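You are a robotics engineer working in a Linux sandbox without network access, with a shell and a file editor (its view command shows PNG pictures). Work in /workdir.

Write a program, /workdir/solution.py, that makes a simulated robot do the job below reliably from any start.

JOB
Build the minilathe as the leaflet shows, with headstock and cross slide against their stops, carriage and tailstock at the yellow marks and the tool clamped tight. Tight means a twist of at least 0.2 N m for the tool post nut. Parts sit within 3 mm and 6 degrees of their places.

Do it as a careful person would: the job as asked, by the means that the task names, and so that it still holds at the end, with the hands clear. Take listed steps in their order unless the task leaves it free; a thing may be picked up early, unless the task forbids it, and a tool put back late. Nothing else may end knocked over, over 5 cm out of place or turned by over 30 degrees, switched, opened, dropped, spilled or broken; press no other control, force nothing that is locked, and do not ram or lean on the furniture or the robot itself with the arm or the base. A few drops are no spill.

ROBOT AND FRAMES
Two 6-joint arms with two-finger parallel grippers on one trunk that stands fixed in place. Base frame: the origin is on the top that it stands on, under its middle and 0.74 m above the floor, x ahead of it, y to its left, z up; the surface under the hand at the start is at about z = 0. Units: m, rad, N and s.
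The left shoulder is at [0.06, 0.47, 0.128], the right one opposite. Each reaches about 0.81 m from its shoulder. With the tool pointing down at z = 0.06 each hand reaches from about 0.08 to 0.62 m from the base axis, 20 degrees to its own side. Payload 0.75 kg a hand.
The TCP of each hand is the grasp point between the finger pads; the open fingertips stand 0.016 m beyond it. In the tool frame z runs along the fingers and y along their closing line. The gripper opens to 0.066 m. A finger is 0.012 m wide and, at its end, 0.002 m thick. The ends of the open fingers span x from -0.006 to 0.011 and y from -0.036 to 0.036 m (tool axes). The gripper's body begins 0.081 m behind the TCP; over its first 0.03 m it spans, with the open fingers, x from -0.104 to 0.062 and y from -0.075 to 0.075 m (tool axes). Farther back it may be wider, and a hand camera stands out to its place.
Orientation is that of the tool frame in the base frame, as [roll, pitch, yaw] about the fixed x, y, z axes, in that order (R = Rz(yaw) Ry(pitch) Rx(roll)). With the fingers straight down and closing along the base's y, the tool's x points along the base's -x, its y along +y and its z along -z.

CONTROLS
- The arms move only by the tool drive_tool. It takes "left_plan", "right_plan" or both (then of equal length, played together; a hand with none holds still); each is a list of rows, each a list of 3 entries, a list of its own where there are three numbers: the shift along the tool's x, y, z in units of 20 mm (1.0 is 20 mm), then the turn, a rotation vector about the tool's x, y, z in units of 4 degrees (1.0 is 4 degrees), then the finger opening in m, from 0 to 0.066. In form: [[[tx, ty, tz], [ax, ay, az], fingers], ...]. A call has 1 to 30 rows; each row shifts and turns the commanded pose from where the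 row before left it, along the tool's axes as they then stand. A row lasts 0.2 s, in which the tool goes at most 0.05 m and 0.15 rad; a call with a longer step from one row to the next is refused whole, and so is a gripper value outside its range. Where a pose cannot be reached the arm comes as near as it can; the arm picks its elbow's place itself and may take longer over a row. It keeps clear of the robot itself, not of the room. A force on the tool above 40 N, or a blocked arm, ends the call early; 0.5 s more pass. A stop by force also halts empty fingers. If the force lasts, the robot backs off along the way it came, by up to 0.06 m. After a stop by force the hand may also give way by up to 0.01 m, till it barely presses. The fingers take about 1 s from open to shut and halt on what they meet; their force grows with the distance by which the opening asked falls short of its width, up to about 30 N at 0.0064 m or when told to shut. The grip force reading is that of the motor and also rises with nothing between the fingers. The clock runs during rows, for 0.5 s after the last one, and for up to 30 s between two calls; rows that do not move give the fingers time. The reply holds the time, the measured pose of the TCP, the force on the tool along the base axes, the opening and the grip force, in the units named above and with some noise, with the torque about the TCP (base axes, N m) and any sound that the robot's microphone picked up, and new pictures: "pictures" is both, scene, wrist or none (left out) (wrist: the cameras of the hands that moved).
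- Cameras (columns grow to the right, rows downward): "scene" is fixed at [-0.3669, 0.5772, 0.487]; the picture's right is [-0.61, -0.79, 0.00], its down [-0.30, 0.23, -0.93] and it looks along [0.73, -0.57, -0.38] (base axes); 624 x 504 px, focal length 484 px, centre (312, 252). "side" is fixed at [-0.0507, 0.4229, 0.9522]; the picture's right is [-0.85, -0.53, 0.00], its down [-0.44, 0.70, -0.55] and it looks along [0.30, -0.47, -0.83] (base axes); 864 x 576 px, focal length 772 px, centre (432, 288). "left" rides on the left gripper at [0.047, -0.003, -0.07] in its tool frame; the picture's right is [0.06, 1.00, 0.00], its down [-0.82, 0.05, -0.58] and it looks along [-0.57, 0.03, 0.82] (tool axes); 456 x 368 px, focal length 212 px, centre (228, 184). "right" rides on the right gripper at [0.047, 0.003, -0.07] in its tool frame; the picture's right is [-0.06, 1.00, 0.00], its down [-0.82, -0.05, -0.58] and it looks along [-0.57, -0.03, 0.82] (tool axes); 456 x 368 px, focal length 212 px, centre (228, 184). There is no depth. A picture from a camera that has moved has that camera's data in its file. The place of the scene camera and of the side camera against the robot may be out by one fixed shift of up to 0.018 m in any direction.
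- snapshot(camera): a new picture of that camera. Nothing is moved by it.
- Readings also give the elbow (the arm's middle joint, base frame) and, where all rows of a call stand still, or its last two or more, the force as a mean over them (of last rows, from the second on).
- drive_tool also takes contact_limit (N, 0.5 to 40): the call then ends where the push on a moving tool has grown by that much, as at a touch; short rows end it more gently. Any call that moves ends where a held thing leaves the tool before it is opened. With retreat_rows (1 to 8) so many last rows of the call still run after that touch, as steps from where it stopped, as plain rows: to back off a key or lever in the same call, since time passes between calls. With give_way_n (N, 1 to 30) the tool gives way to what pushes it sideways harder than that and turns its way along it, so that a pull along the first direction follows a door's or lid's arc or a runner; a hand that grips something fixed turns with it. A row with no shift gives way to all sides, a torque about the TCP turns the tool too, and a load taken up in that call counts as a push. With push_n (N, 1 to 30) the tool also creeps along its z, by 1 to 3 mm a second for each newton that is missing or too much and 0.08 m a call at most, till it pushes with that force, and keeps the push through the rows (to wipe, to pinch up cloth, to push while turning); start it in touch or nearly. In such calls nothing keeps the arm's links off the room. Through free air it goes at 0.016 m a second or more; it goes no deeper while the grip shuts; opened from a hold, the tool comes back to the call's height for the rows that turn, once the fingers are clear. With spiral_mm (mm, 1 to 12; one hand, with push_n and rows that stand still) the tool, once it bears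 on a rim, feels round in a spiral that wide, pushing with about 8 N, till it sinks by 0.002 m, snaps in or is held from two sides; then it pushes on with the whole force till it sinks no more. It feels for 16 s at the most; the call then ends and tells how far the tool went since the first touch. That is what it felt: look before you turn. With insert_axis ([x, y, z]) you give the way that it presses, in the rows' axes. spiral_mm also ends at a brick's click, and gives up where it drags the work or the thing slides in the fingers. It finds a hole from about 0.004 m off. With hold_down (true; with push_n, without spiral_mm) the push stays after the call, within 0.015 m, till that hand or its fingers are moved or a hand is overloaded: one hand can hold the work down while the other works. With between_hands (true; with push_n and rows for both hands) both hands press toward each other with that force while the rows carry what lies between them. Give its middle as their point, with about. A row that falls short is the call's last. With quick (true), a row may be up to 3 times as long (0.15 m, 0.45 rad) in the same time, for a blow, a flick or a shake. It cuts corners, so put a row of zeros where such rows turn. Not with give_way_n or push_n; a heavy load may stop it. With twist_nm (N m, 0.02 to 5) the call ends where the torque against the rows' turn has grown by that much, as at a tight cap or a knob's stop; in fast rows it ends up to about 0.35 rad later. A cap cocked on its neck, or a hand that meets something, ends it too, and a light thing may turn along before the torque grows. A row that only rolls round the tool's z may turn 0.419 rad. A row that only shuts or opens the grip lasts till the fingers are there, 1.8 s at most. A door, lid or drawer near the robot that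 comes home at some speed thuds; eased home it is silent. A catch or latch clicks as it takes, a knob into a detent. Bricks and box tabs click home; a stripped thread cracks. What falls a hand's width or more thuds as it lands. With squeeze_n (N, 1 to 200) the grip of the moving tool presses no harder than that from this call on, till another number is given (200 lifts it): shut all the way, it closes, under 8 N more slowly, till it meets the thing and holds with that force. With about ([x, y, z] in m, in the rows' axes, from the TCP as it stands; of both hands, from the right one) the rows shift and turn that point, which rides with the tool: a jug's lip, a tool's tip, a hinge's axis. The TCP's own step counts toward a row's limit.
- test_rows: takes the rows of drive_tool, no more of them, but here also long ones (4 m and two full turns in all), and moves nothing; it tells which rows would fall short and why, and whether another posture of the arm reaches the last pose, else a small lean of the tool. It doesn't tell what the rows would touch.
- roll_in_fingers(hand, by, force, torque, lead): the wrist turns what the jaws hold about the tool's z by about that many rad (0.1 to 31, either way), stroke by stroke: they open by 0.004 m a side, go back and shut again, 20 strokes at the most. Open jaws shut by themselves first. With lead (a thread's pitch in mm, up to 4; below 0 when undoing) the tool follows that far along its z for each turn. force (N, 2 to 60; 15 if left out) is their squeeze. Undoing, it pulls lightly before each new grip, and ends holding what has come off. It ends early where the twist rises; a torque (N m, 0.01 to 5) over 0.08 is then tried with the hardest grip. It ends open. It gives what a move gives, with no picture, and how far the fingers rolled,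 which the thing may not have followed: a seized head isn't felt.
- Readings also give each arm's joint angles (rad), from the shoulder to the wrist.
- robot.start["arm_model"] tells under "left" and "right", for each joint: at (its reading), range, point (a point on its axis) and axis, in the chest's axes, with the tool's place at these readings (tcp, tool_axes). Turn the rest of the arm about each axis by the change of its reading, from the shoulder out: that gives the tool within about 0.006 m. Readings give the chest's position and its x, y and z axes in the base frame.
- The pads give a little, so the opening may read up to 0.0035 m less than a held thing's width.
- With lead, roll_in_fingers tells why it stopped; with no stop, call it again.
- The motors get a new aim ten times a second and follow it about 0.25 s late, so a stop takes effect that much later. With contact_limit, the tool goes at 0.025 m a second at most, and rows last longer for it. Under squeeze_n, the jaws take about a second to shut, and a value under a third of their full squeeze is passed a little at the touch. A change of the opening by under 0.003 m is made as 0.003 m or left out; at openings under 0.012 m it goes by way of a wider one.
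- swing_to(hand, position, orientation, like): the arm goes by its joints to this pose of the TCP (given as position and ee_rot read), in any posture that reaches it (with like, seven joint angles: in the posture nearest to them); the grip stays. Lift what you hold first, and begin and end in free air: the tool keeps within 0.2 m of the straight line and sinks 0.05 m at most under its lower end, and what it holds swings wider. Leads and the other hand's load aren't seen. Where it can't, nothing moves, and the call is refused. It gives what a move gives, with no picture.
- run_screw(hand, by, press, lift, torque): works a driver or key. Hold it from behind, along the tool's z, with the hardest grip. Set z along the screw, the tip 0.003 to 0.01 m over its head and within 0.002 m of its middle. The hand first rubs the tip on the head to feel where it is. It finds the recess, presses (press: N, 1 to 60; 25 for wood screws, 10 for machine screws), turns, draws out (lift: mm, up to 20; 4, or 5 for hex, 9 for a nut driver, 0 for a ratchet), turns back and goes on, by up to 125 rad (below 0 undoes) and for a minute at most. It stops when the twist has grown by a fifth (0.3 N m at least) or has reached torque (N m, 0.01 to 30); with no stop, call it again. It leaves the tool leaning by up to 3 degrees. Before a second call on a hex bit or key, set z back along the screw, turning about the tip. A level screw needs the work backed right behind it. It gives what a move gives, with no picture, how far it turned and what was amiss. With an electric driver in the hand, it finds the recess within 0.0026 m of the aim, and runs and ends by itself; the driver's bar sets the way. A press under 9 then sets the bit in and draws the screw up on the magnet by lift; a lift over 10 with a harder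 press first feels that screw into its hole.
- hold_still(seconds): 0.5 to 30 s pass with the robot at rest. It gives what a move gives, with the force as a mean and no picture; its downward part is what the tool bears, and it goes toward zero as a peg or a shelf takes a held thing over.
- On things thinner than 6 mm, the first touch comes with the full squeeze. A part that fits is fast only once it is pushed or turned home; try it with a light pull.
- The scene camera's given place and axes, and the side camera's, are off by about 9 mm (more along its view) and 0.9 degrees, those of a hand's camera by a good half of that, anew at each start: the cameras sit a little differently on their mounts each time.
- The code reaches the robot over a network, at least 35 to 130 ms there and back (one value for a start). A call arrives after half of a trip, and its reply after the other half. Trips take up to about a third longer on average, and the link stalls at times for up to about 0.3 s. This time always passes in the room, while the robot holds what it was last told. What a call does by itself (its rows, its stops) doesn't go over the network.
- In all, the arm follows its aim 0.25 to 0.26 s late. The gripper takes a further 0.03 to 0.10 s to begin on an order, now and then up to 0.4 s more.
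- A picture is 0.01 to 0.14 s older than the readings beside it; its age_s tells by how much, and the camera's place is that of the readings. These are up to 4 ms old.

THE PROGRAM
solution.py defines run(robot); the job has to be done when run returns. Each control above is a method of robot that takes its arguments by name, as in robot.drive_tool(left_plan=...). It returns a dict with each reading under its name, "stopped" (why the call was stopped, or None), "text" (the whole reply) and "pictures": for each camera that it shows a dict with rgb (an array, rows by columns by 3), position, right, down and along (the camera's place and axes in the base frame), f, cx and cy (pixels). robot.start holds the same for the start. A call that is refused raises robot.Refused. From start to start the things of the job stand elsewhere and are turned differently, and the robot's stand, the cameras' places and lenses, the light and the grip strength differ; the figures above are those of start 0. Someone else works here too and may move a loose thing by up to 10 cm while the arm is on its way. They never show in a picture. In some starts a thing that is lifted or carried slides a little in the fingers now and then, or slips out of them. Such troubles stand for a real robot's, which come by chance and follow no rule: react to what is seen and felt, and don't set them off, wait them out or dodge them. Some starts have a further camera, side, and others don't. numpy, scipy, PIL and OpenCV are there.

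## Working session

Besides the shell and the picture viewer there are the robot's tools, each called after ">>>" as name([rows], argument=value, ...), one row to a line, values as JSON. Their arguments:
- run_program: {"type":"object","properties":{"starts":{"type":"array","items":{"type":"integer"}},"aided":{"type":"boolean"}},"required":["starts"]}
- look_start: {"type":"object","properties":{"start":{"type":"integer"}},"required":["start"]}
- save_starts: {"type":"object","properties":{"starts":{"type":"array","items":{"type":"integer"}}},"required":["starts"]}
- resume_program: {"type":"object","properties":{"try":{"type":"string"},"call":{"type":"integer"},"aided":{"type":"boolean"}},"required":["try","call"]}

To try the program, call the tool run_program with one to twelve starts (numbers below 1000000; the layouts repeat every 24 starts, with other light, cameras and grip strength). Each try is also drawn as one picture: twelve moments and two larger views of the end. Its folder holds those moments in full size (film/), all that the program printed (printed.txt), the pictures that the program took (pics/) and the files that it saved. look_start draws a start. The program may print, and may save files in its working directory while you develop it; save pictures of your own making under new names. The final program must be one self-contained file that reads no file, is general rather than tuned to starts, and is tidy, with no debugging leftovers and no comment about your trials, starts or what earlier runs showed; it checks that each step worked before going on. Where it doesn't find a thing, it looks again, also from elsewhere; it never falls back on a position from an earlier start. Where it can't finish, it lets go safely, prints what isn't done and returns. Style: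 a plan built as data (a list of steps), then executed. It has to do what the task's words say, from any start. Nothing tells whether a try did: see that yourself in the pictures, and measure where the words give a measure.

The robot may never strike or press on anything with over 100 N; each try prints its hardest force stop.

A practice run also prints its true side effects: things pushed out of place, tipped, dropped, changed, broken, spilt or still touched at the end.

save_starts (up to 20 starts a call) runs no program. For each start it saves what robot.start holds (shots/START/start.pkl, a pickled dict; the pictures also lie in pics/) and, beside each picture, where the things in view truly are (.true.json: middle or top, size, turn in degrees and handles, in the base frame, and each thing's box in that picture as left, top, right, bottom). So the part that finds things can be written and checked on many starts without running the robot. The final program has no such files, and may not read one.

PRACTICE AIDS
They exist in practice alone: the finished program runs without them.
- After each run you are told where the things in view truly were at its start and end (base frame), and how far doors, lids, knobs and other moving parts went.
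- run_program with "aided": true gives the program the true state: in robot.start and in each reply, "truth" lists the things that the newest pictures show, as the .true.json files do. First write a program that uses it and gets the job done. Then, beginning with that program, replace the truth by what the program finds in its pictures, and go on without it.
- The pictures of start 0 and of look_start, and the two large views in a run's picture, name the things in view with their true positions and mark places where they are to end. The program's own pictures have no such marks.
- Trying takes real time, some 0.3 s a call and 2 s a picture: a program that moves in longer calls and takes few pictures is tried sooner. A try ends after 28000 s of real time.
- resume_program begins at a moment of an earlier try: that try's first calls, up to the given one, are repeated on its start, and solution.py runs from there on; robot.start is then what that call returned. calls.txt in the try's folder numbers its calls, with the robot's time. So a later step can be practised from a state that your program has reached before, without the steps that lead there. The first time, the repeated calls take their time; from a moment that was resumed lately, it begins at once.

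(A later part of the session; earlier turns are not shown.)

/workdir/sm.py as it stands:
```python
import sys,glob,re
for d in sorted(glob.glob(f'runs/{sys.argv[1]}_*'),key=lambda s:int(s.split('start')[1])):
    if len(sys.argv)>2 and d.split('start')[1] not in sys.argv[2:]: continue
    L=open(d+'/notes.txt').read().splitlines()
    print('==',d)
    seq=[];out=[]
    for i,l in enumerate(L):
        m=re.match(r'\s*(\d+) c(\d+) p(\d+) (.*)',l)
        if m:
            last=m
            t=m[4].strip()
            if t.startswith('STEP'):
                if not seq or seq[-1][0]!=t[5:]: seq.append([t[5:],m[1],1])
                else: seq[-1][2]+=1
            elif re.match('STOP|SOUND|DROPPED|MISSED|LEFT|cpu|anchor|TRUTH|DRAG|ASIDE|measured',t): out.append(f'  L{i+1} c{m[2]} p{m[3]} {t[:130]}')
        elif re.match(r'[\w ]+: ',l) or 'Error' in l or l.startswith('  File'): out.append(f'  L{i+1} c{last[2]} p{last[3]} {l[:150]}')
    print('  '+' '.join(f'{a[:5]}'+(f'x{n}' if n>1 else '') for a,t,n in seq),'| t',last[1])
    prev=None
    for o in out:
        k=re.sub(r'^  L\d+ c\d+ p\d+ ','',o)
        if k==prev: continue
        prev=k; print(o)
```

>>> run_program(starts=[76,77,79,82,83,85,86,87,89,92,94,95])

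```text
start 76: the program ran to its end; ended at 1674 s after 640 calls; force stops 1, the hardest at 40 N; side effects: none; picture: runs/032_start76/film.png
truly, at the start (base frame, m): lathe bed middle [0.168, -0.266, 0.026], turned 178.0 degrees; headstock middle [0.538, -0.405, 0.038], turned -170.0 degrees; spindle gear middle [0.191, 0.225, 0.033], turned -97.0 degrees; motor unit middle [0.315, 0.034, 0.027], turned 61.0 degrees; gear guard middle [0.304, 0.214, 0.078], turned -97.0 degrees; lathe chuck middle [0.226, 0.159, 0.035], turned -99.0 degrees; carriage middle [0.275, -0.407, 0.029], turned -90.0 degrees; cross slide middle [0.105, 0.11, 0.038], turned 97.0 degrees; tool post middle [0.155, -0.087, 0.006], turned -53.0 degrees; turning tool middle [0.441, -0.103, 0.023], turned -83.0 degrees; clamp ring middle [0.414, -0.292, 0.004], turned 7.0 degrees; tailstock middle [0.381, -0.447, 0.046], turned 151.0 degrees; tail centre middle [0.325, -0.504, 0.028], turned 90.0 degrees; end stop middle [0.384, -0.591, 0.021], turned -73.0 degrees; handwheel middle [0.15, 0.17, 0.029], turned -97.0 degrees; handwheel middle [0.235, -0.471, 0.029], turned -94.0 degrees
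truly, at the end (base frame, m): lathe bed middle [0.283, -0.163, 0.026], turned 127.0 degrees; headstock middle [0.342, -0.242, 0.071], turned 127.0 degrees; spindle gear middle [0.362, -0.268, 0.082], turned -79.0 degrees; motor unit middle [0.347, -0.248, 0.12], turned 128.0 degrees; gear guard middle [0.364, -0.271, 0.075], turned 127.0 degrees; lathe chuck middle [0.317, -0.21, 0.082], turned -143.0 degrees; carriage middle [0.278, -0.157, 0.049], turned 125.0 degrees; cross slide middle [0.297, -0.144, 0.074], turned 125.0 degrees; tool post middle [0.3, -0.141, 0.076], turned 124.0 degrees; turning tool middle [0.308, -0.147, 0.078], turned 124.0 degrees; clamp ring middle [0.3, -0.141, 0.086], turned 137.0 degrees; tailstock middle [0.381, -0.447, 0.046], turned 151.0 degrees; tail centre middle [0.325, -0.504, 0.028], turned 90.0 degrees; end stop middle [0.384, -0.591, 0.021], turned -73.0 degrees; handwheel middle [0.15, 0.17, 0.029], turned -97.0 degrees; handwheel middle [0.235, -0.471, 0.03], turned -3.0 degrees
  1669 c639 p430 LEFT ['nut', 'tailstock', 'centre', 'stop', 'wheel', 'wheel']

start 77: the program ran to its end; ended at 1832 s after 612 calls; force stops 1, the hardest at 40 N; side effects: none; picture: runs/032_start77/film.png
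truly, at the start (base frame, m): lathe bed middle [0.207, -0.229, 0.026], turned -23.0 degrees; headstock middle [0.427, -0.397, 0.051], turned -90.0 degrees; spindle gear middle [0.325, 0.271, 0.033], turned -94.0 degrees; motor unit middle [0.199, 0.187, 0.02], turned -87.0 degrees; gear guard middle [0.438, 0.266, 0.078], turned -94.0 degrees; lathe chuck middle [0.363, 0.207, 0.035], turned -96.0 degrees; carriage middle [0.307, -0.393, 0.029], turned -90.0 degrees; cross slide middle [0.317, 0.082, 0.023], turned -119.0 degrees; tool post middle [0.154, 0.047, 0.006], turned -46.0 degrees; turning tool middle [0.476, -0.153, 0.023], turned -85.0 degrees; clamp ring middle [0.308, 0.011, 0.004], turned 143.0 degrees; tailstock middle [0.498, -0.423, 0.034], turned -89.0 degrees; tail centre middle [0.357, -0.491, 0.028], turned 90.0 degrees; end stop middle [0.401, -0.592, 0.021], turned -150.0 degrees; handwheel middle [0.286, 0.214, 0.029], turned -94.0 degrees; handwheel middle [0.267, -0.457, 0.029], turned -97.0 degrees
truly, at the end (base frame, m): lathe bed middle [0.207, -0.229, 0.026], turned -23.0 degrees; headstock middle [0.116, -0.189, 0.071], turned -23.0 degrees; motor unit middle [0.108, -0.186, 0.12], turned -23.0 degrees; gear guard middle [0.082, -0.176, 0.075], turned -23.0 degrees; lathe chuck middle [0.153, -0.205, 0.082], turned 67.0 degrees; carriage middle [0.213, -0.231, 0.049], turned -23.0 degrees; cross slide middle [0.204, -0.251, 0.074], turned -23.0 degrees; tool post middle [0.202, -0.254, 0.076], turned -23.0 degrees; turning tool middle [0.192, -0.251, 0.078], turned -23.0 degrees; clamp ring middle [0.202, -0.254, 0.086], turned -141.0 degrees; tailstock middle [0.498, -0.423, 0.034], turned -89.0 degrees; tail centre middle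 [0.357, -0.491, 0.028], turned 90.0 degrees; end stop middle [0.401, -0.592, 0.021], turned -150.0 degrees; handwheel middle [0.286, 0.214, 0.029], turned -94.0 degrees; handwheel middle [0.267, -0.457, 0.03], turned -5.0 degrees; tool post nut middle [0.177, -0.195, 0.057], turned 12.0 degrees
  1825 c611 p448 LEFT ['nut', 'tailstock', 'centre', 'stop', 'wheel', 'wheel']

start 79: the program ran to its end; ended at 1951 s after 561 calls; force stops 0; side effects: none; picture: runs/032_start79/film.png
truly, at the start (base frame, m): lathe bed middle [0.294, -0.109, 0.026], turned 92.0 degrees; headstock middle [0.426, -0.427, 0.05], turned -176.0 degrees; spindle gear middle [0.287, 0.245, 0.033], turned -96.0 degrees; motor unit middle [0.185, 0.287, 0.024], turned -13.0 degrees; gear guard middle [0.4, 0.245, 0.078], turned -91.0 degrees; lathe chuck middle [0.327, 0.183, 0.035], turned -92.0 degrees; carriage middle [0.233, -0.356, 0.029], turned -89.0 degrees; cross slide middle [0.159, 0.09, 0.026], turned -20.0 degrees; tool post middle [0.496, -0.312, 0.006], turned -110.0 degrees; turning tool middle [0.418, -0.105, 0.023], turned -74.0 degrees; clamp ring middle [0.568, -0.482, 0.004], turned 113.0 degrees; tailstock middle [0.359, -0.585, 0.025], turned 1.0 degrees; tail centre middle [0.335, -0.455, 0.028], turned 84.0 degrees; end stop middle [0.231, -0.602, 0.021], turned -62.0 degrees; handwheel middle [0.25, 0.186, 0.029], turned -91.0 degrees; handwheel middle [0.248, -0.412, 0.029], turned -102.0 degrees
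truly, at the end (base frame, m): lathe bed middle [0.294, -0.109, 0.026], turned 92.0 degrees; headstock middle [0.297, -0.208, 0.071], turned 92.0 degrees; spindle gear middle [0.298, -0.242, 0.082], turned -108.0 degrees; motor unit middle [0.297, -0.216, 0.12], turned 92.0 degrees; gear guard middle [0.298, -0.245, 0.075], turned 92.0 degrees; lathe chuck middle [0.296, -0.168, 0.082], turned 2.0 degrees; carriage middle [0.294, -0.104, 0.049], turned 91.0 degrees; cross slide middle [0.316, -0.104, 0.074], turned 91.0 degrees; tool post middle [0.32, -0.104, 0.076], turned 91.0 degrees; turning tool middle [0.322, -0.114, 0.078], turned 91.0 degrees; clamp ring middle [0.568, -0.482, 0.004], turned 113.0 degrees; tailstock middle [0.359, -0.585, 0.025], turned 1.0 degrees; tail centre middle [0.335, -0.452, 0.028], turned 86.0 degrees; end stop middle [0.231, -0.602, 0.021], turned -62.0 degrees; handwheel middle [0.25, 0.186, 0.029], turned -91.0 degrees; handwheel middle [0.249, -0.411, 0.03], turned -7.0 degrees
  1944 c560 p416 LEFT ['carriage', 'ring', 'nut', 'tailstock', 'centre', 'stop', 'wheel', 'wheel']

start 82: the program ran to its end; ended at 1603 s after 611 calls; force stops 0; side effects: kl tail is still touched; picture: runs/032_start82/film.png
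truly, at the start (base frame, m): lathe bed middle [0.354, -0.084, 0.026], turned 91.0 degrees; headstock middle [0.451, -0.284, 0.04], turned -92.0 degrees; spindle gear middle [0.31, 0.266, 0.033], turned -83.0 degrees; motor unit middle [0.464, 0.136, 0.032], turned -77.0 degrees; gear guard middle [0.423, 0.272, 0.078], turned -88.0 degrees; lathe chuck middle [0.354, 0.206, 0.035], turned -93.0 degrees; carriage middle [0.355, -0.33, 0.017], turned -172.0 degrees; cross slide middle [0.236, 0.068, 0.026], turned -178.0 degrees; tool post middle [0.509, -0.171, 0.014], turned 70.0 degrees; turning tool middle [0.474, -0.104, 0.023], turned -97.0 degrees; clamp ring middle [0.255, -0.226, 0.004], turned -120.0 degrees; tailstock middle [0.515, -0.506, 0.034], turned 106.0 degrees; tail centre middle [0.351, -0.49, 0.028], turned 89.0 degrees; end stop middle [0.249, -0.567, 0.007], turned 90.0 degrees; handwheel middle [0.277, 0.205, 0.029], turned -88.0 degrees; handwheel middle [0.262, -0.454, 0.029], turned -90.0 degrees
truly, at the end (base frame, m): lathe bed middle [0.354, -0.084, 0.026], turned 91.0 degrees; headstock middle [0.356, -0.183, 0.071], turned 91.0 degrees; spindle gear middle [0.356, -0.216, 0.082], turned -47.0 degrees; motor unit middle [0.356, -0.191, 0.12], turned 91.0 degrees; gear guard middle [0.356, -0.219, 0.075], turned 91.0 degrees; lathe chuck middle [0.355, -0.142, 0.081], turned 1.0 degrees; carriage middle [0.354, -0.078, 0.049], turned 89.0 degrees; cross slide middle [0.376, -0.078, 0.074], turned 88.0 degrees; tool post middle [0.38, -0.079, 0.076], turned 88.0 degrees; turning tool middle [0.381, -0.088, 0.078], turned 88.0 degrees; clamp ring middle [0.381, -0.079, 0.086], turned -16.0 degrees; tailstock middle [0.176, -0.225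, 0.042], turned 111.0 degrees; tail centre middle [0.351, -0.49, 0.028], turned 89.0 degrees; end stop middle [0.249, -0.567, 0.007], turned 90.0 degrees; handwheel middle [0.277, 0.205, 0.029], turned -88.0 degrees; handwheel middle [0.262, -0.454, 0.029], turned -90.0 degrees
  1601 c610 p406 LEFT ['slide', 'tailstock', 'centre', 'stop', 'wheel', 'wheel']

start 83: the program ran to its end; ended at 1683 s after 621 calls; force stops 0; side effects: kl wheel1 is still touched; picture: runs/032_start83/film.png
truly, at the start (base frame, m): lathe bed middle [0.255, -0.076, 0.026], turned -46.0 degrees; headstock middle [0.503, -0.395, 0.035], turned -9.0 degrees; spindle gear middle [0.297, 0.3, 0.033], turned -90.0 degrees; motor unit middle [0.52, 0.222, 0.02], turned -17.0 degrees; gear guard middle [0.41, 0.302, 0.078], turned -90.0 degrees; lathe chuck middle [0.339, 0.238, 0.035], turned -92.0 degrees; carriage middle [0.32, -0.275, 0.026], turned -51.0 degrees; cross slide middle [0.175, 0.188, 0.026], turned -27.0 degrees; tool post middle [0.364, 0.106, 0.006], turned -3.0 degrees; turning tool middle [0.46, -0.007, 0.023], turned -92.0 degrees; clamp ring middle [0.138, -0.27, 0.004], turned 103.0 degrees; tailstock middle [0.449, -0.532, 0.034], turned -77.0 degrees; tail centre middle [0.338, -0.431, 0.028], turned 88.0 degrees; end stop middle [0.219, -0.452, 0.033], turned 132.0 degrees; handwheel middle [0.262, 0.24, 0.029], turned -90.0 degrees; handwheel middle [0.25, -0.393, 0.029], turned -90.0 degrees
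truly, at the end (base frame, m): lathe bed middle [0.255, -0.076, 0.026], turned -46.0 degrees; headstock middle [0.186, -0.004, 0.071], turned -46.0 degrees; spindle gear middle [0.164, 0.019, 0.082], turned 44.0 degrees; motor unit middle [0.181, 0.001, 0.12], turned -46.0 degrees; gear guard middle [0.16, 0.022, 0.075], turned -46.0 degrees; lathe chuck middle [0.214, -0.033, 0.082], turned -136.0 degrees; carriage middle [0.259, -0.08, 0.049], turned -47.0 degrees; cross slide middle [0.243, -0.094, 0.074], turned -48.0 degrees; tool post middle [0.24, -0.097, 0.076], turned -48.0 degrees; turning tool middle [0.232, -0.091, 0.078], turned -48.0 degrees; clamp ring middle [0.239, -0.097, 0.086], turned 81.0 degrees; tailstock middle [0.328, -0.151, 0.066], turned -44.0 degrees; tail centre middle [0.309, -0.132, 0.082], turned 48.0 degrees; end stop middle [0.355, -0.179, 0.031], turned 134.0 degrees; handwheel middle [0.262, 0.24, 0.029], turned -90.0 degrees; handwheel middle [0.192, -0.138, 0.064], turned -176.0 degrees
  1682 c620 p416 LEFT ['tailstock', 'wheel', 'wheel']

start 85: the program ran to its end; ended at 1549 s after 635 calls; force stops 0; side effects: kl bed is still touched; kl stop is still touched; picture: runs/032_start85/film.png
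truly, at the start (base frame, m): lathe bed middle [0.185, -0.241, 0.026], turned 3.0 degrees; headstock middle [0.544, -0.417, 0.038], turned 157.0 degrees; spindle gear middle [0.319, 0.257, 0.033], turned -90.0 degrees; motor unit middle [0.271, 0.06, 0.02], turned 171.0 degrees; gear guard middle [0.432, 0.261, 0.078], turned -89.0 degrees; lathe chuck middle [0.362, 0.196, 0.035], turned -90.0 degrees; carriage middle [0.398, -0.439, 0.029], turned -137.0 degrees; cross slide middle [0.312, 0.135, 0.038], turned -89.0 degrees; tool post middle [0.384, 0.025, 0.006], turned -147.0 degrees; turning tool middle [0.452, -0.144, 0.023], turned -85.0 degrees; clamp ring middle [0.366, -0.057, 0.004], turned 94.0 degrees; tailstock middle [0.456, -0.585, 0.034], turned -137.0 degrees; tail centre middle [0.323, -0.485, 0.028], turned 91.0 degrees; end stop middle [0.27, -0.553, 0.029], turned -177.0 degrees; handwheel middle [0.285, 0.197, 0.029], turned -89.0 degrees; handwheel middle [0.233, -0.452, 0.029], turned -92.0 degrees
truly, at the end (base frame, m): lathe bed middle [0.258, -0.247, 0.026], turned 4.0 degrees; headstock middle [0.161, -0.254, 0.071], turned 4.0 degrees; spindle gear middle [0.127, -0.256, 0.082], turned -86.0 degrees; motor unit middle [0.153, -0.254, 0.12], turned 3.0 degrees; gear guard middle [0.124, -0.258, 0.075], turned 4.0 degrees; lathe chuck middle [0.201, -0.251, 0.081], turned -86.0 degrees; carriage middle [0.266, -0.247, 0.049], turned 3.0 degrees; cross slide middle [0.268, -0.268, 0.074], turned 2.0 degrees; tool post middle [0.268, -0.272, 0.076], turned 3.0 degrees; turning tool middle [0.258, -0.274, 0.078], turned 3.0 degrees; clamp ring middle [0.268, -0.273, 0.086], turned -122.0 degrees; tailstock middle [0.366, -0.239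, 0.066], turned 5.0 degrees; tail centre middle [0.34, -0.241, 0.082], turned 97.0 degrees; end stop middle [0.402, -0.236, 0.041], turned 5.0 degrees; handwheel middle [0.285, 0.197, 0.03], turned -89.0 degrees; handwheel middle [0.233, -0.452, 0.029], turned -89.0 degrees
  1546 c634 p417 LEFT ['carriage', 'tailstock', 'stop', 'wheel', 'wheel']

start 86: the program ran to its end; ended at 1575 s after 639 calls; force stops 0; side effects: none; picture: runs/032_start86/film.png
truly, at the start (base frame, m): lathe bed middle [0.332, -0.104, 0.026], turned -90.0 degrees; headstock middle [0.504, -0.341, 0.023], turned -71.0 degrees; spindle gear middle [0.297, 0.25, 0.033], turned -90.0 degrees; motor unit middle [0.519, 0.178, 0.02], turned 153.0 degrees; gear guard middle [0.41, 0.252, 0.078], turned -90.0 degrees; lathe chuck middle [0.339, 0.188, 0.035], turned -92.0 degrees; carriage middle [0.282, -0.345, 0.024], turned 155.0 degrees; cross slide middle [0.188, 0.074, 0.026], turned -177.0 degrees; tool post middle [0.428, 0.015, 0.013], turned 6.0 degrees; turning tool middle [0.45, -0.09, 0.023], turned -86.0 degrees; clamp ring middle [0.233, -0.029, 0.004], turned -87.0 degrees; tailstock middle [0.432, -0.581, 0.034], turned -40.0 degrees; tail centre middle [0.338, -0.501, 0.028], turned 93.0 degrees; end stop middle [0.233, -0.554, 0.033], turned -121.0 degrees; handwheel middle [0.262, 0.19, 0.029], turned -90.0 degrees; handwheel middle [0.247, -0.471, 0.029], turned -88.0 degrees
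truly, at the end (base frame, m): lathe bed middle [0.332, -0.104, 0.026], turned -90.0 degrees; headstock middle [0.332, -0.005, 0.071], turned -90.0 degrees; spindle gear middle [0.332, 0.028, 0.082], turned 180.0 degrees; motor unit middle [0.332, 0.003, 0.12], turned -90.0 degrees; gear guard middle [0.332, 0.031, 0.075], turned -90.0 degrees; lathe chuck middle [0.332, -0.046, 0.082], turned 180.0 degrees; carriage middle [0.332, -0.11, 0.049], turned -92.0 degrees; cross slide middle [0.311, -0.109, 0.074], turned -92.0 degrees; tool post middle [0.306, -0.109, 0.076], turned -92.0 degrees; turning tool middle [0.304, -0.099, 0.078], turned -92.0 degrees; clamp ring middle [0.306, -0.109, 0.086], turned -17.0 degrees; tailstock middle [0.332, -0.208, 0.066], turned -89.0 degrees; tail centre middle [0.332, -0.182, 0.082], turned 2.0 degrees; end stop middle [0.337, -0.277, 0.013], turned -90.0 degrees; handwheel middle [0.262, 0.19, 0.03], turned -90.0 degrees; handwheel middle [0.247, -0.471, 0.029], turned -87.0 degrees
  1569 c638 p448 LEFT ['tailstock', 'stop', 'wheel', 'wheel']

start 87: the program ran to its end; ended at 1706 s after 622 calls; force stops 0; side effects: none; picture: runs/032_start87/film.png
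truly, at the start (base frame, m): lathe bed middle [0.22, -0.116, 0.026], turned 88.0 degrees; headstock middle [0.537, -0.426, 0.038], turned 22.0 degrees; spindle gear middle [0.264, 0.261, 0.033], turned -97.0 degrees; motor unit middle [0.369, 0.175, 0.032], turned 17.0 degrees; gear guard middle [0.375, 0.236, 0.078], turned -104.0 degrees; lathe chuck middle [0.291, 0.191, 0.035], turned -109.0 degrees; carriage middle [0.323, -0.357, 0.017], turned -109.0 degrees; cross slide middle [0.289, 0.106, 0.038], turned -113.0 degrees; tool post middle [0.316, -0.161, 0.006], turned 99.0 degrees; turning tool middle [0.411, -0.055, 0.023], turned -81.0 degrees; clamp ring middle [0.445, -0.191, 0.016], turned 113.0 degrees; tailstock middle [0.466, -0.603, 0.023], turned -171.0 degrees; tail centre middle [0.356, -0.526, 0.028], turned 101.0 degrees; end stop middle [0.25, -0.572, 0.033], turned -156.0 degrees; handwheel middle [0.216, 0.212, 0.029], turned -104.0 degrees; handwheel middle [0.261, -0.51, 0.029], turned -78.0 degrees
truly, at the end (base frame, m): lathe bed middle [0.22, -0.116, 0.026], turned 88.0 degrees; headstock middle [0.216, -0.214, 0.071], turned 88.0 degrees; spindle gear middle [0.215, -0.247, 0.082], turned -3.0 degrees; motor unit middle [0.216, -0.222, 0.12], turned 88.0 degrees; gear guard middle [0.214, -0.252, 0.075], turned 88.0 degrees; lathe chuck middle [0.218, -0.173, 0.081], turned -57.0 degrees; carriage middle [0.22, -0.11, 0.049], turned 86.0 degrees; cross slide middle [0.242, -0.112, 0.074], turned 86.0 degrees; tool post middle [0.246, -0.112, 0.076], turned 86.0 degrees; turning tool middle [0.248, -0.121, 0.078], turned 86.0 degrees; clamp ring middle [0.246, -0.112, 0.086], turned -142.0 degrees; tailstock middle [0.225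, -0.004, 0.066], turned 88.0 degrees; tail centre middle [0.224, -0.03, 0.082], turned 180.0 degrees; end stop middle [0.25, -0.572, 0.033], turned -156.0 degrees; handwheel middle [0.216, 0.212, 0.029], turned -104.0 degrees; handwheel middle [0.261, -0.51, 0.029], turned -77.0 degrees
  1704 c621 p410 LEFT ['headstock', 'tailstock', 'stop', 'wheel', 'wheel']

start 89: the program ran to its end; ended at 1659 s after 668 calls; force stops 0; side effects: kl stop is still touched; picture: runs/032_start89/film.png
truly, at the start (base frame, m): lathe bed middle [0.212, -0.15, 0.026], turned -84.0 degrees; headstock middle [0.453, -0.351, 0.035], turned -163.0 degrees; spindle gear middle [0.303, 0.206, 0.033], turned -97.0 degrees; motor unit middle [0.211, 0.076, 0.027], turned 77.0 degrees; gear guard middle [0.416, 0.205, 0.078], turned -91.0 degrees; lathe chuck middle [0.343, 0.143, 0.035], turned -91.0 degrees; carriage middle [0.216, -0.369, 0.028], turned 18.0 degrees; cross slide middle [0.344, 0.048, 0.038], turned -44.0 degrees; tool post middle [0.388, -0.111, 0.006], turned -123.0 degrees; turning tool middle [0.467, -0.147, 0.023], turned -93.0 degrees; clamp ring middle [0.374, -0.206, 0.004], turned 131.0 degrees; tailstock middle [0.414, -0.63, 0.034], turned 14.0 degrees; tail centre middle [0.316, -0.506, 0.028], turned 99.0 degrees; end stop middle [0.313, -0.63, 0.021], turned 159.0 degrees; handwheel middle [0.267, 0.147, 0.029], turned -91.0 degrees; handwheel middle [0.222, -0.487, 0.029], turned -78.0 degrees
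truly, at the end (base frame, m): lathe bed middle [0.212, -0.15, 0.026], turned -84.0 degrees; headstock middle [0.202, -0.052, 0.071], turned -85.0 degrees; spindle gear middle [0.199, -0.019, 0.082], turned 6.0 degrees; motor unit middle [0.201, -0.044, 0.12], turned -84.0 degrees; gear guard middle [0.198, -0.015, 0.075], turned -84.0 degrees; lathe chuck middle [0.206, -0.092, 0.081], turned -175.0 degrees; carriage middle [0.213, -0.155, 0.049], turned -85.0 degrees; cross slide middle [0.191, -0.156, 0.074], turned -86.0 degrees; tool post middle [0.187, -0.156, 0.076], turned -87.0 degrees; turning tool middle [0.185, -0.146, 0.078], turned -87.0 degrees; clamp ring middle [0.187, -0.156, 0.086], turned -34.0 degrees; tailstock middle [0.224, -0.255, 0.066], turned -85.0 degrees; tail centre middle [0.221, -0.228, 0.082], turned 10.0 degrees; end stop middle [0.228, -0.293, 0.031], turned -84.0 degrees; handwheel middle [0.267, 0.147, 0.029], turned -91.0 degrees; handwheel middle [0.222, -0.487, 0.03], turned -67.0 degrees
  1656 c667 p453 LEFT ['tailstock', 'stop', 'wheel', 'wheel']

start 92: the program ran to its end; ended at 1603 s after 657 calls; force stops 0; side effects: kl tail is still touched; picture: runs/032_start92/film.png
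truly, at the start (base frame, m): lathe bed middle [0.242, -0.059, 0.026], turned -172.0 degrees; headstock middle [0.466, -0.307, 0.023], turned -93.0 degrees; spindle gear middle [0.178, 0.258, 0.033], turned -62.0 degrees; motor unit middle [0.42, 0.179, 0.023], turned -42.0 degrees; gear guard middle [0.28, 0.307, 0.078], turned -65.0 degrees; lathe chuck middle [0.242, 0.22, 0.035], turned -69.0 degrees; carriage middle [0.254, -0.311, 0.029], turned -86.0 degrees; cross slide middle [0.241, 0.083, 0.023], turned -69.0 degrees; tool post middle [0.165, -0.175, 0.006], turned 100.0 degrees; turning tool middle [0.46, -0.052, 0.023], turned -90.0 degrees; clamp ring middle [0.334, -0.208, 0.004], turned 126.0 degrees; tailstock middle [0.296, -0.534, 0.023], turned 8.0 degrees; tail centre middle [0.31, -0.406, 0.028], turned 94.0 degrees; end stop middle [0.238, -0.541, 0.021], turned 72.0 degrees; handwheel middle [0.171, 0.189, 0.029], turned -65.0 degrees; handwheel middle [0.218, -0.377, 0.029], turned -85.0 degrees
truly, at the end (base frame, m): lathe bed middle [0.271, -0.077, 0.026], turned -133.0 degrees; headstock middle [0.339, -0.006, 0.071], turned -133.0 degrees; spindle gear middle [0.362, 0.018, 0.082], turned 137.0 degrees; motor unit middle [0.344, 0.0, 0.12], turned -133.0 degrees; gear guard middle [0.364, 0.021, 0.075], turned -134.0 degrees; lathe chuck middle [0.311, -0.035, 0.081], turned -43.0 degrees; carriage middle [0.266, -0.082, 0.049], turned -135.0 degrees; cross slide middle [0.251, -0.067, 0.074], turned -135.0 degrees; tool post middle [0.248, -0.064, 0.076], turned -135.0 degrees; turning tool middle [0.254, -0.056, 0.078], turned -135.0 degrees; clamp ring middle [0.248, -0.064, 0.086], turned 147.0 degrees; tailstock middle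 [0.506, -0.404, 0.023], turned 39.0 degrees; tail centre middle [0.31, -0.406, 0.028], turned 94.0 degrees; end stop middle [0.238, -0.541, 0.021], turned 72.0 degrees; handwheel middle [0.171, 0.189, 0.03], turned -65.0 degrees; handwheel middle [0.218, -0.377, 0.029], turned -86.0 degrees
  1602 c656 p411 LEFT ['tailstock', 'centre', 'stop', 'wheel', 'wheel']

start 94: the program ran to its end; ended at 1618 s after 605 calls; force stops 0; side effects: none; picture: runs/032_start94/film.png
truly, at the start (base frame, m): lathe bed middle [0.332, -0.054, 0.026], turned -90.0 degrees; headstock middle [0.566, -0.429, 0.023], turned 76.0 degrees; spindle gear middle [0.289, 0.31, 0.033], turned -89.0 degrees; motor unit middle [0.425, 0.163, 0.032], turned 94.0 degrees; gear guard middle [0.402, 0.308, 0.078], turned -92.0 degrees; lathe chuck middle [0.329, 0.247, 0.035], turned -96.0 degrees; carriage middle [0.375, -0.272, 0.017], turned 164.0 degrees; cross slide middle [0.229, 0.147, 0.037], turned -14.0 degrees; tool post middle [0.488, -0.198, 0.018], turned 114.0 degrees; turning tool middle [0.46, -0.053, 0.023], turned -85.0 degrees; clamp ring middle [0.245, -0.113, 0.004], turned 88.0 degrees; tailstock middle [0.421, -0.523, 0.034], turned -10.0 degrees; tail centre middle [0.386, -0.439, 0.028], turned 78.0 degrees; end stop middle [0.19, -0.408, 0.021], turned 161.0 degrees; handwheel middle [0.252, 0.252, 0.029], turned -92.0 degrees; handwheel middle [0.306, -0.386, 0.029], turned -104.0 degrees
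truly, at the end (base frame, m): lathe bed middle [0.332, -0.054, 0.026], turned -90.0 degrees; headstock middle [0.332, 0.045, 0.071], turned -91.0 degrees; spindle gear middle [0.332, 0.077, 0.082], turned 44.0 degrees; motor unit middle [0.332, 0.053, 0.12], turned -91.0 degrees; gear guard middle [0.332, 0.082, 0.075], turned -90.0 degrees; lathe chuck middle [0.332, 0.004, 0.082], turned -1.0 degrees; carriage middle [0.332, -0.059, 0.049], turned -92.0 degrees; cross slide middle [0.31, -0.058, 0.074], turned -93.0 degrees; tool post middle [0.305, -0.058, 0.076], turned -93.0 degrees; turning tool middle [0.301, -0.048, 0.078], turned -93.0 degrees; clamp ring middle [0.306, -0.058, 0.086], turned 96.0 degrees; tailstock middle [0.332, -0.16, 0.066], turned -90.0 degrees; tail centre middle [0.332, -0.133, 0.082], turned 0.0 degrees; end stop middle [0.332, -0.197, 0.031], turned 90.0 degrees; handwheel middle [0.252, 0.252, 0.029], turned -92.0 degrees; handwheel middle [0.306, -0.386, 0.03], turned -78.0 degrees
  1615 c604 p427 LEFT ['carriage', 'tool', 'tailstock', 'wheel', 'wheel']

start 95: the program ran to its end; ended at 1520 s after 609 calls; force stops 0; side effects: kl stop is still touched; picture: runs/032_start95/film.png
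truly, at the start (base frame, m): lathe bed middle [0.266, -0.106, 0.026], turned -98.0 degrees; headstock middle [0.493, -0.365, 0.038], turned -69.0 degrees; spindle gear middle [0.297, 0.3, 0.033], turned -94.0 degrees; motor unit middle [0.198, 0.269, 0.026], turned 134.0 degrees; gear guard middle [0.41, 0.302, 0.078], turned -90.0 degrees; lathe chuck middle [0.339, 0.238, 0.035], turned -90.0 degrees; carriage middle [0.351, -0.347, 0.029], turned -23.0 degrees; cross slide middle [0.163, 0.156, 0.026], turned -85.0 degrees; tool post middle [0.622, 0.194, 0.006], turned -171.0 degrees; turning tool middle [0.46, -0.052, 0.023], turned -90.0 degrees; clamp ring middle [0.432, -0.243, 0.004], turned 118.0 degrees; tailstock middle [0.456, -0.535, 0.034], turned 21.0 degrees; tail centre middle [0.357, -0.441, 0.028], turned 90.0 degrees; end stop middle [0.255, -0.441, 0.033], turned -107.0 degrees; handwheel middle [0.262, 0.24, 0.029], turned -90.0 degrees; handwheel middle [0.267, -0.407, 0.029], turned -93.0 degrees
truly, at the end (base frame, m): lathe bed middle [0.266, -0.106, 0.026], turned -98.0 degrees; headstock middle [0.279, -0.008, 0.071], turned -99.0 degrees; spindle gear middle [0.284, 0.024, 0.082], turned -9.0 degrees; motor unit middle [0.28, 0.0, 0.12], turned -98.0 degrees; gear guard middle [0.285, 0.028, 0.075], turned -98.0 degrees; lathe chuck middle [0.273, -0.048, 0.081], turned 52.0 degrees; carriage middle [0.265, -0.111, 0.049], turned -100.0 degrees; cross slide middle [0.244, -0.108, 0.074], turned -100.0 degrees; tool post middle [0.239, -0.107, 0.076], turned -100.0 degrees; turning tool middle [0.24, -0.098, 0.078], turned -100.0 degrees; clamp ring middle [0.239, -0.107, 0.086], turned 128.0 degrees; tailstock middle [0.251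, -0.211, 0.066], turned -98.0 degrees; tail centre middle [0.255, -0.184, 0.082], turned -5.0 degrees; end stop middle [0.245, -0.249, 0.041], turned 82.0 degrees; handwheel middle [0.262, 0.24, 0.029], turned -90.0 degrees; handwheel middle [0.267, -0.407, 0.029], turned -89.0 degrees
  1520 c609 p402 LEFT ['tailstock', 'stop', 'wheel', 'wheel']
```

```bash
cd /workdir; sed -i 's/|ASIDE|measured/|ASIDE|measured|SKIP|lost|slid|off /' sm.py; python3 sm.py 032 | grep -v '  File' | grep -v 'TRUTH\|LEFT\|OutOfTime' | cut -c1-175
```

```text
== runs/032_start76
  headsx6 gearx3 chuck motor guard carrix2 slidex2 postx2 toolx3 ringx2 nutx8 | t 1669
  L23 c67 p55 DRAG right 16 [[  -0.3    -0.95    0.    275.48]
  L25 c67 p55 ASIDE post
  L35 c89 p70 DRAG right 16 [[  -0.3    -0.95    0.    275.22]
  L37 c89 p70 ASIDE nut
  L47 c108 p83 DRAG right 16 [[  -0.3    -0.95    0.    275.21]
  L52 c117 p88 STOP stopped in row 3 (right hand): the force on the tool passed its limit at 40 N (the readings are from after the stop); the com
  L53 c117 p88 making room: the right arm stopped short
  L55 c121 p89 DRAG right 15 [[  -0.31   -0.95    0.    272.77]
  L76 c167 p112 measured bed [-146. -144. -148. -148. -148. -145. -149. -145. -144. -146. -143. -140. -143. -141. -139. -140. -138. -134.]
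  L79 c169 p114 measured bed [192. 206. 210. 221. 205. 203. 198. 197. 195. 192. 187. 184. 179. 179. 174. 168. 167. 163.]
  L87 c183 p122 measured bed [178. 158. 164. 166. 173. 176. 175. 175. 176. 178. 178. 182. 190. 210. 209. 185. 180. 178.]
  L89 c185 p124 measured bed [198. 172. 171. 175. 175. 174. 180. 183. 188. 198. 224. 196. 186. 180. 167. 158. 156. 146.]
  L246 c413 p284 slid slide 0.40/176
  L299 c497 p342 STOP stopped in row 4 (right hand): the held thing left the tool; the commanded pose is now the measured one t axes: [[1.0, 0.0, 0
  L300 c497 p342 tool: the right arm stopped short
  L301 c498 p342 DROPPED tool [ 440.05 -102.82   52.23]
  L302 c498 p342 MISSED [('tool', inf)]
  L311 c516 p355 STOP stopped in row 3 (right hand): the held thing left the tool; the commanded pose is now the measured one t axes: [[1.0, 0.0, 0
  L312 c516 p355 tool: the right arm stopped short
  L313 c517 p355 DROPPED tool [432.58 -97.41  76.89]
  L314 c517 p355 MISSED [('tool', inf)]
  L337 c552 p380 STOP stopped in row 30 (right hand): the held thing left the tool; the commanded pose is now the measured one  axes: [[1.0, 0.0, 0
  L338 c552 p380 ring: the right arm stopped short
  L339 c553 p380 DROPPED ring [ 301.5  -145.44  140.71]
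  L340 c553 p380 MISSED [('ring', inf)]
  L447 c639 p430 cpu 399 rss 261 real 3501
== runs/032_start77
  headsx3 gearx2 chuckx3 motorx2 guardx4 carri slidex2 postx2 toolx2 ring nutx3 | t 1825
  L97 c185 p136 STOP stopped in row 2 (left hand): the force on the tool passed its limit at 40 N (the readings are from after the stop); the comm
  L98 c185 p136 chuck: the left arm stopped short
  L126 c230 p163 motor: the right arm can't reach
  L165 c291 p207 guard: the right arm can't reach
  L316 c515 p369 lost nut 0.13/88
  L317 c515 p369 nut: the nut isn't where it was
  L318 c516 p370 MISSED [('nut', inf)]
  L321 c560 p405 nut: no nut is to be seen
  L322 c560 p405 MISSED [('nut', inf)]
  L325 c601 p440 nut: no nut is to be seen
  L326 c601 p440 MISSED [('nut', inf)]
  L372 c611 p448 cpu 404 rss 274 real 3500
== runs/032_start79
  headsx3 gearx2 chuck gear motorx3 guardx2 carri slide post tool ringx3 | t 1944
  L33 c118 p94 lost headstock 0.34/308
  L34 c118 p94 headstock: the headstock isn't where it was
  L38 c128 p100 MISSED [('headstock', inf)]
  L257 c495 p360 ring: no ring is to be seen
  L307 c560 p416 cpu 427 rss 289 real 3500
== runs/032_start82
  headsx3 gearx2 chuck motorx2 guardx4 carri slide post tool ring nutx11 tailsx3 | t 1601
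  L112 c218 p161 slid motor 0.09/372
  L151 c279 p200 lost guard 0.34/304
  L152 c279 p200 guard: the guard isn't where it was
  L155 c289 p205 lost guard 0.01/333
  L156 c289 p205 guard: the guard isn't where it was
  L157 c289 p205 MISSED [('guard', inf)]
  L346 c587 p386 off 0 [-0.63  2.96  3.91 -0.72 -0.37  0.09]
  L347 c587 p386 tailstock: the fingers don't get round the tailstock
  L351 c598 p397 off 0 [-0.17  3.9   4.01 -0.51 -0.44  0.28]
  L352 c598 p397 tailstock: the fingers don't get round the tailstock
  L405 c610 p406 cpu 391 rss 267 real 3504
== runs/032_start83
  headsx3 gear chuck motor guardx2 carri slide post tool ring nutx11 tails centr stopx2 wheel | t 1682
  L170 c326 p244 slid slide 0.18/108
  L336 c587 p393 stop: the stop doesn't get before its opening
  L345 c595 p400 lost stop 0.35/106
  L346 c595 p400 stop: the stop isn't where it was
  L347 c600 p401 MISSED [('stop', inf)]
  L407 c620 p416 cpu 350 rss 287 real 3505
== runs/032_start85
  headsx3 gearx2 chuck gear motor gear guardx2 carri slide post tool ring nutx14 tails centr stopx2 | t 1546
  L22 c68 p55 DRAG right 6 [[   1.     -0.05    0.    260.19]
  L137 c248 p178 gear: the gear can't be reached
  L343 c562 p366 slid tailstock 0.13/260
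  L434 c634 p417 cpu 392 rss 282 real 3500
== runs/032_start86
  headsx4 gear chuck motorx3 guard carri slide postx3 tool ring nutx11 tails centr stopx2 | t 1569
  L117 c225 p166 motor: the motor doesn't get before its opening
  L199 c339 p251 post: the post isn't where it was
  L200 c341 p252 MISSED [('post', inf)]
  L373 c613 p429 stop: the stop doesn't get before its opening
  L388 c631 p443 lost stop 0.09/99
  L389 c631 p443 stop: the stop isn't where it was
  L390 c631 p443 MISSED [('stop', inf)]
  L435 c638 p448 cpu 410 rss 283 real 3500
== runs/032_start87
  headsx2 gearx2 chuck motorx2 guardx2 carri slide post tool ring nutx11 tailsx3 centr stop | t 1704
  L347 c617 p409 centre: the right arm can't reach
  L398 c621 p410 cpu 362 rss 289 real 3500
== runs/032_start89
  headsx3 gear chuck motorx7 guard carrix2 slide post tool ring nutx14 tailsx4 centr stop | t 1656
  L104 c200 p147 STOP stopped in row 4 (left hand): the held thing left the tool; the commanded pose is now the measured one  position: [0.0, -0.00
  L105 c200 p147 motor: the left arm stopped short
  L106 c201 p147 DROPPED motor [157.51 256.75  51.98]
  L107 c201 p147 MISSED [('motor', inf)]
  L116 c219 p161 motor: the left arm can't reach
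  L133 c253 p183 STOP stopped in row 11 (right hand): the held thing left the tool; the commanded pose is now the measured one osition: [0.0, -0.00
  L134 c253 p183 motor: the right arm stopped short
  L135 c254 p183 DROPPED motor [134.25 118.76 111.66]
  L136 c254 p183 MISSED [('motor', inf)]
  L195 c341 p248 carriage: the carriage doesn't go in
  L349 c569 p369 lost tailstock 0.24/246
  L350 c569 p369 tailstock: the tailstock isn't where it was
  L351 c570 p370 MISSED [('tailstock', inf)]
  L357 c578 p379 lost tailstock 0.13/347
  L358 c578 p379 tailstock: the tailstock isn't where it was
  L359 c579 p380 MISSED [('tailstock', inf)]
  L365 c587 p389 lost tailstock 0.30/249
  L366 c587 p389 tailstock: the tailstock isn't where it was
  L367 c588 p390 MISSED [('tailstock', inf)]
  L471 c667 p453 cpu 337 rss 272 real 3500
== runs/032_start92
  headsx7 gear chuck motor guard carri slidex2 post tool ring nutx14 tailsx2 | t 1602
  L23 c65 p55 DRAG right 7 [[  -0.81    0.58    0.    263.21]
  L25 c65 p55 ASIDE post
  L35 c86 p68 DRAG right 7 [[  -0.81    0.58    0.    263.15]
  L50 c119 p86 measured bed [235. 210. 216. 217. 219. 223. 227. 231. 230. 235. 239. 250. 233. 230. 227. 223. 221. 217.]
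  L53 c126 p90 DRAG right 5 [[ -0.71   0.71   0.   274.39]
  L55 c128 p91 lost bed 0.07/445
  L56 c128 p91 making room: the bed isn't where it was
  L57 c128 p91 MISSED [('bed', inf)]
  L60 c169 p125 DRAG right 5 [[ -0.65   0.76   0.   270.84]
  L344 c642 p400 ASIDE stop
  L345 c642 p400 tailstock: the stop can't be reached
  L398 c656 p411 cpu 363 rss 366 real 3502
== runs/032_start94
  headsx4 gear chuck motor guard carri slide post tool ring nutx11 tailsx7 centr stop wheel | t 1615
  L291 c459 p311 lost tailstock 0.27/271
  L292 c459 p311 tailstock: the tailstock isn't where it was
  L293 c460 p312 MISSED [('tailstock', inf)]
  L299 c469 p320 lost tailstock 0.21/325
  L300 c469 p320 tailstock: the tailstock isn't where it was
  L301 c470 p321 MISSED [('tailstock', inf)]
  L307 c479 p330 lost tailstock 0.21/325
  L308 c479 p330 tailstock: the tailstock isn't where it was
  L309 c480 p331 MISSED [('tailstock', inf)]
  L315 c489 p340 lost tailstock 0.19/324
  L316 c489 p340 tailstock: the tailstock isn't where it was
  L317 c490 p341 MISSED [('tailstock', inf)]
  L323 c499 p350 lost tailstock 0.20/326
  L324 c499 p350 tailstock: the tailstock isn't where it was
  L325 c500 p351 MISSED [('tailstock', inf)]
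  L387 c599 p424 lost stop 0.34/111
  L388 c599 p424 stop: the stop isn't where it was
  L389 c599 p424 MISSED [('stop', inf)]
  L440 c604 p427 cpu 399 rss 278 real 3501
== runs/032_start95
  headsx2 gear chuck motor guard carri slidex2 postx4 toolx2 ring nutx14 tails centr stop | t 1520
  L178 c302 p221 post: the post doesn't get before its opening
  L210 c352 p255 lost tool 0.41/114
  L211 c352 p255 tool: the tool isn't where it was
  L219 c369 p267 MISSED [('tool', inf)]
  L452 c609 p402 cpu 381 rss 267 real 3500
```

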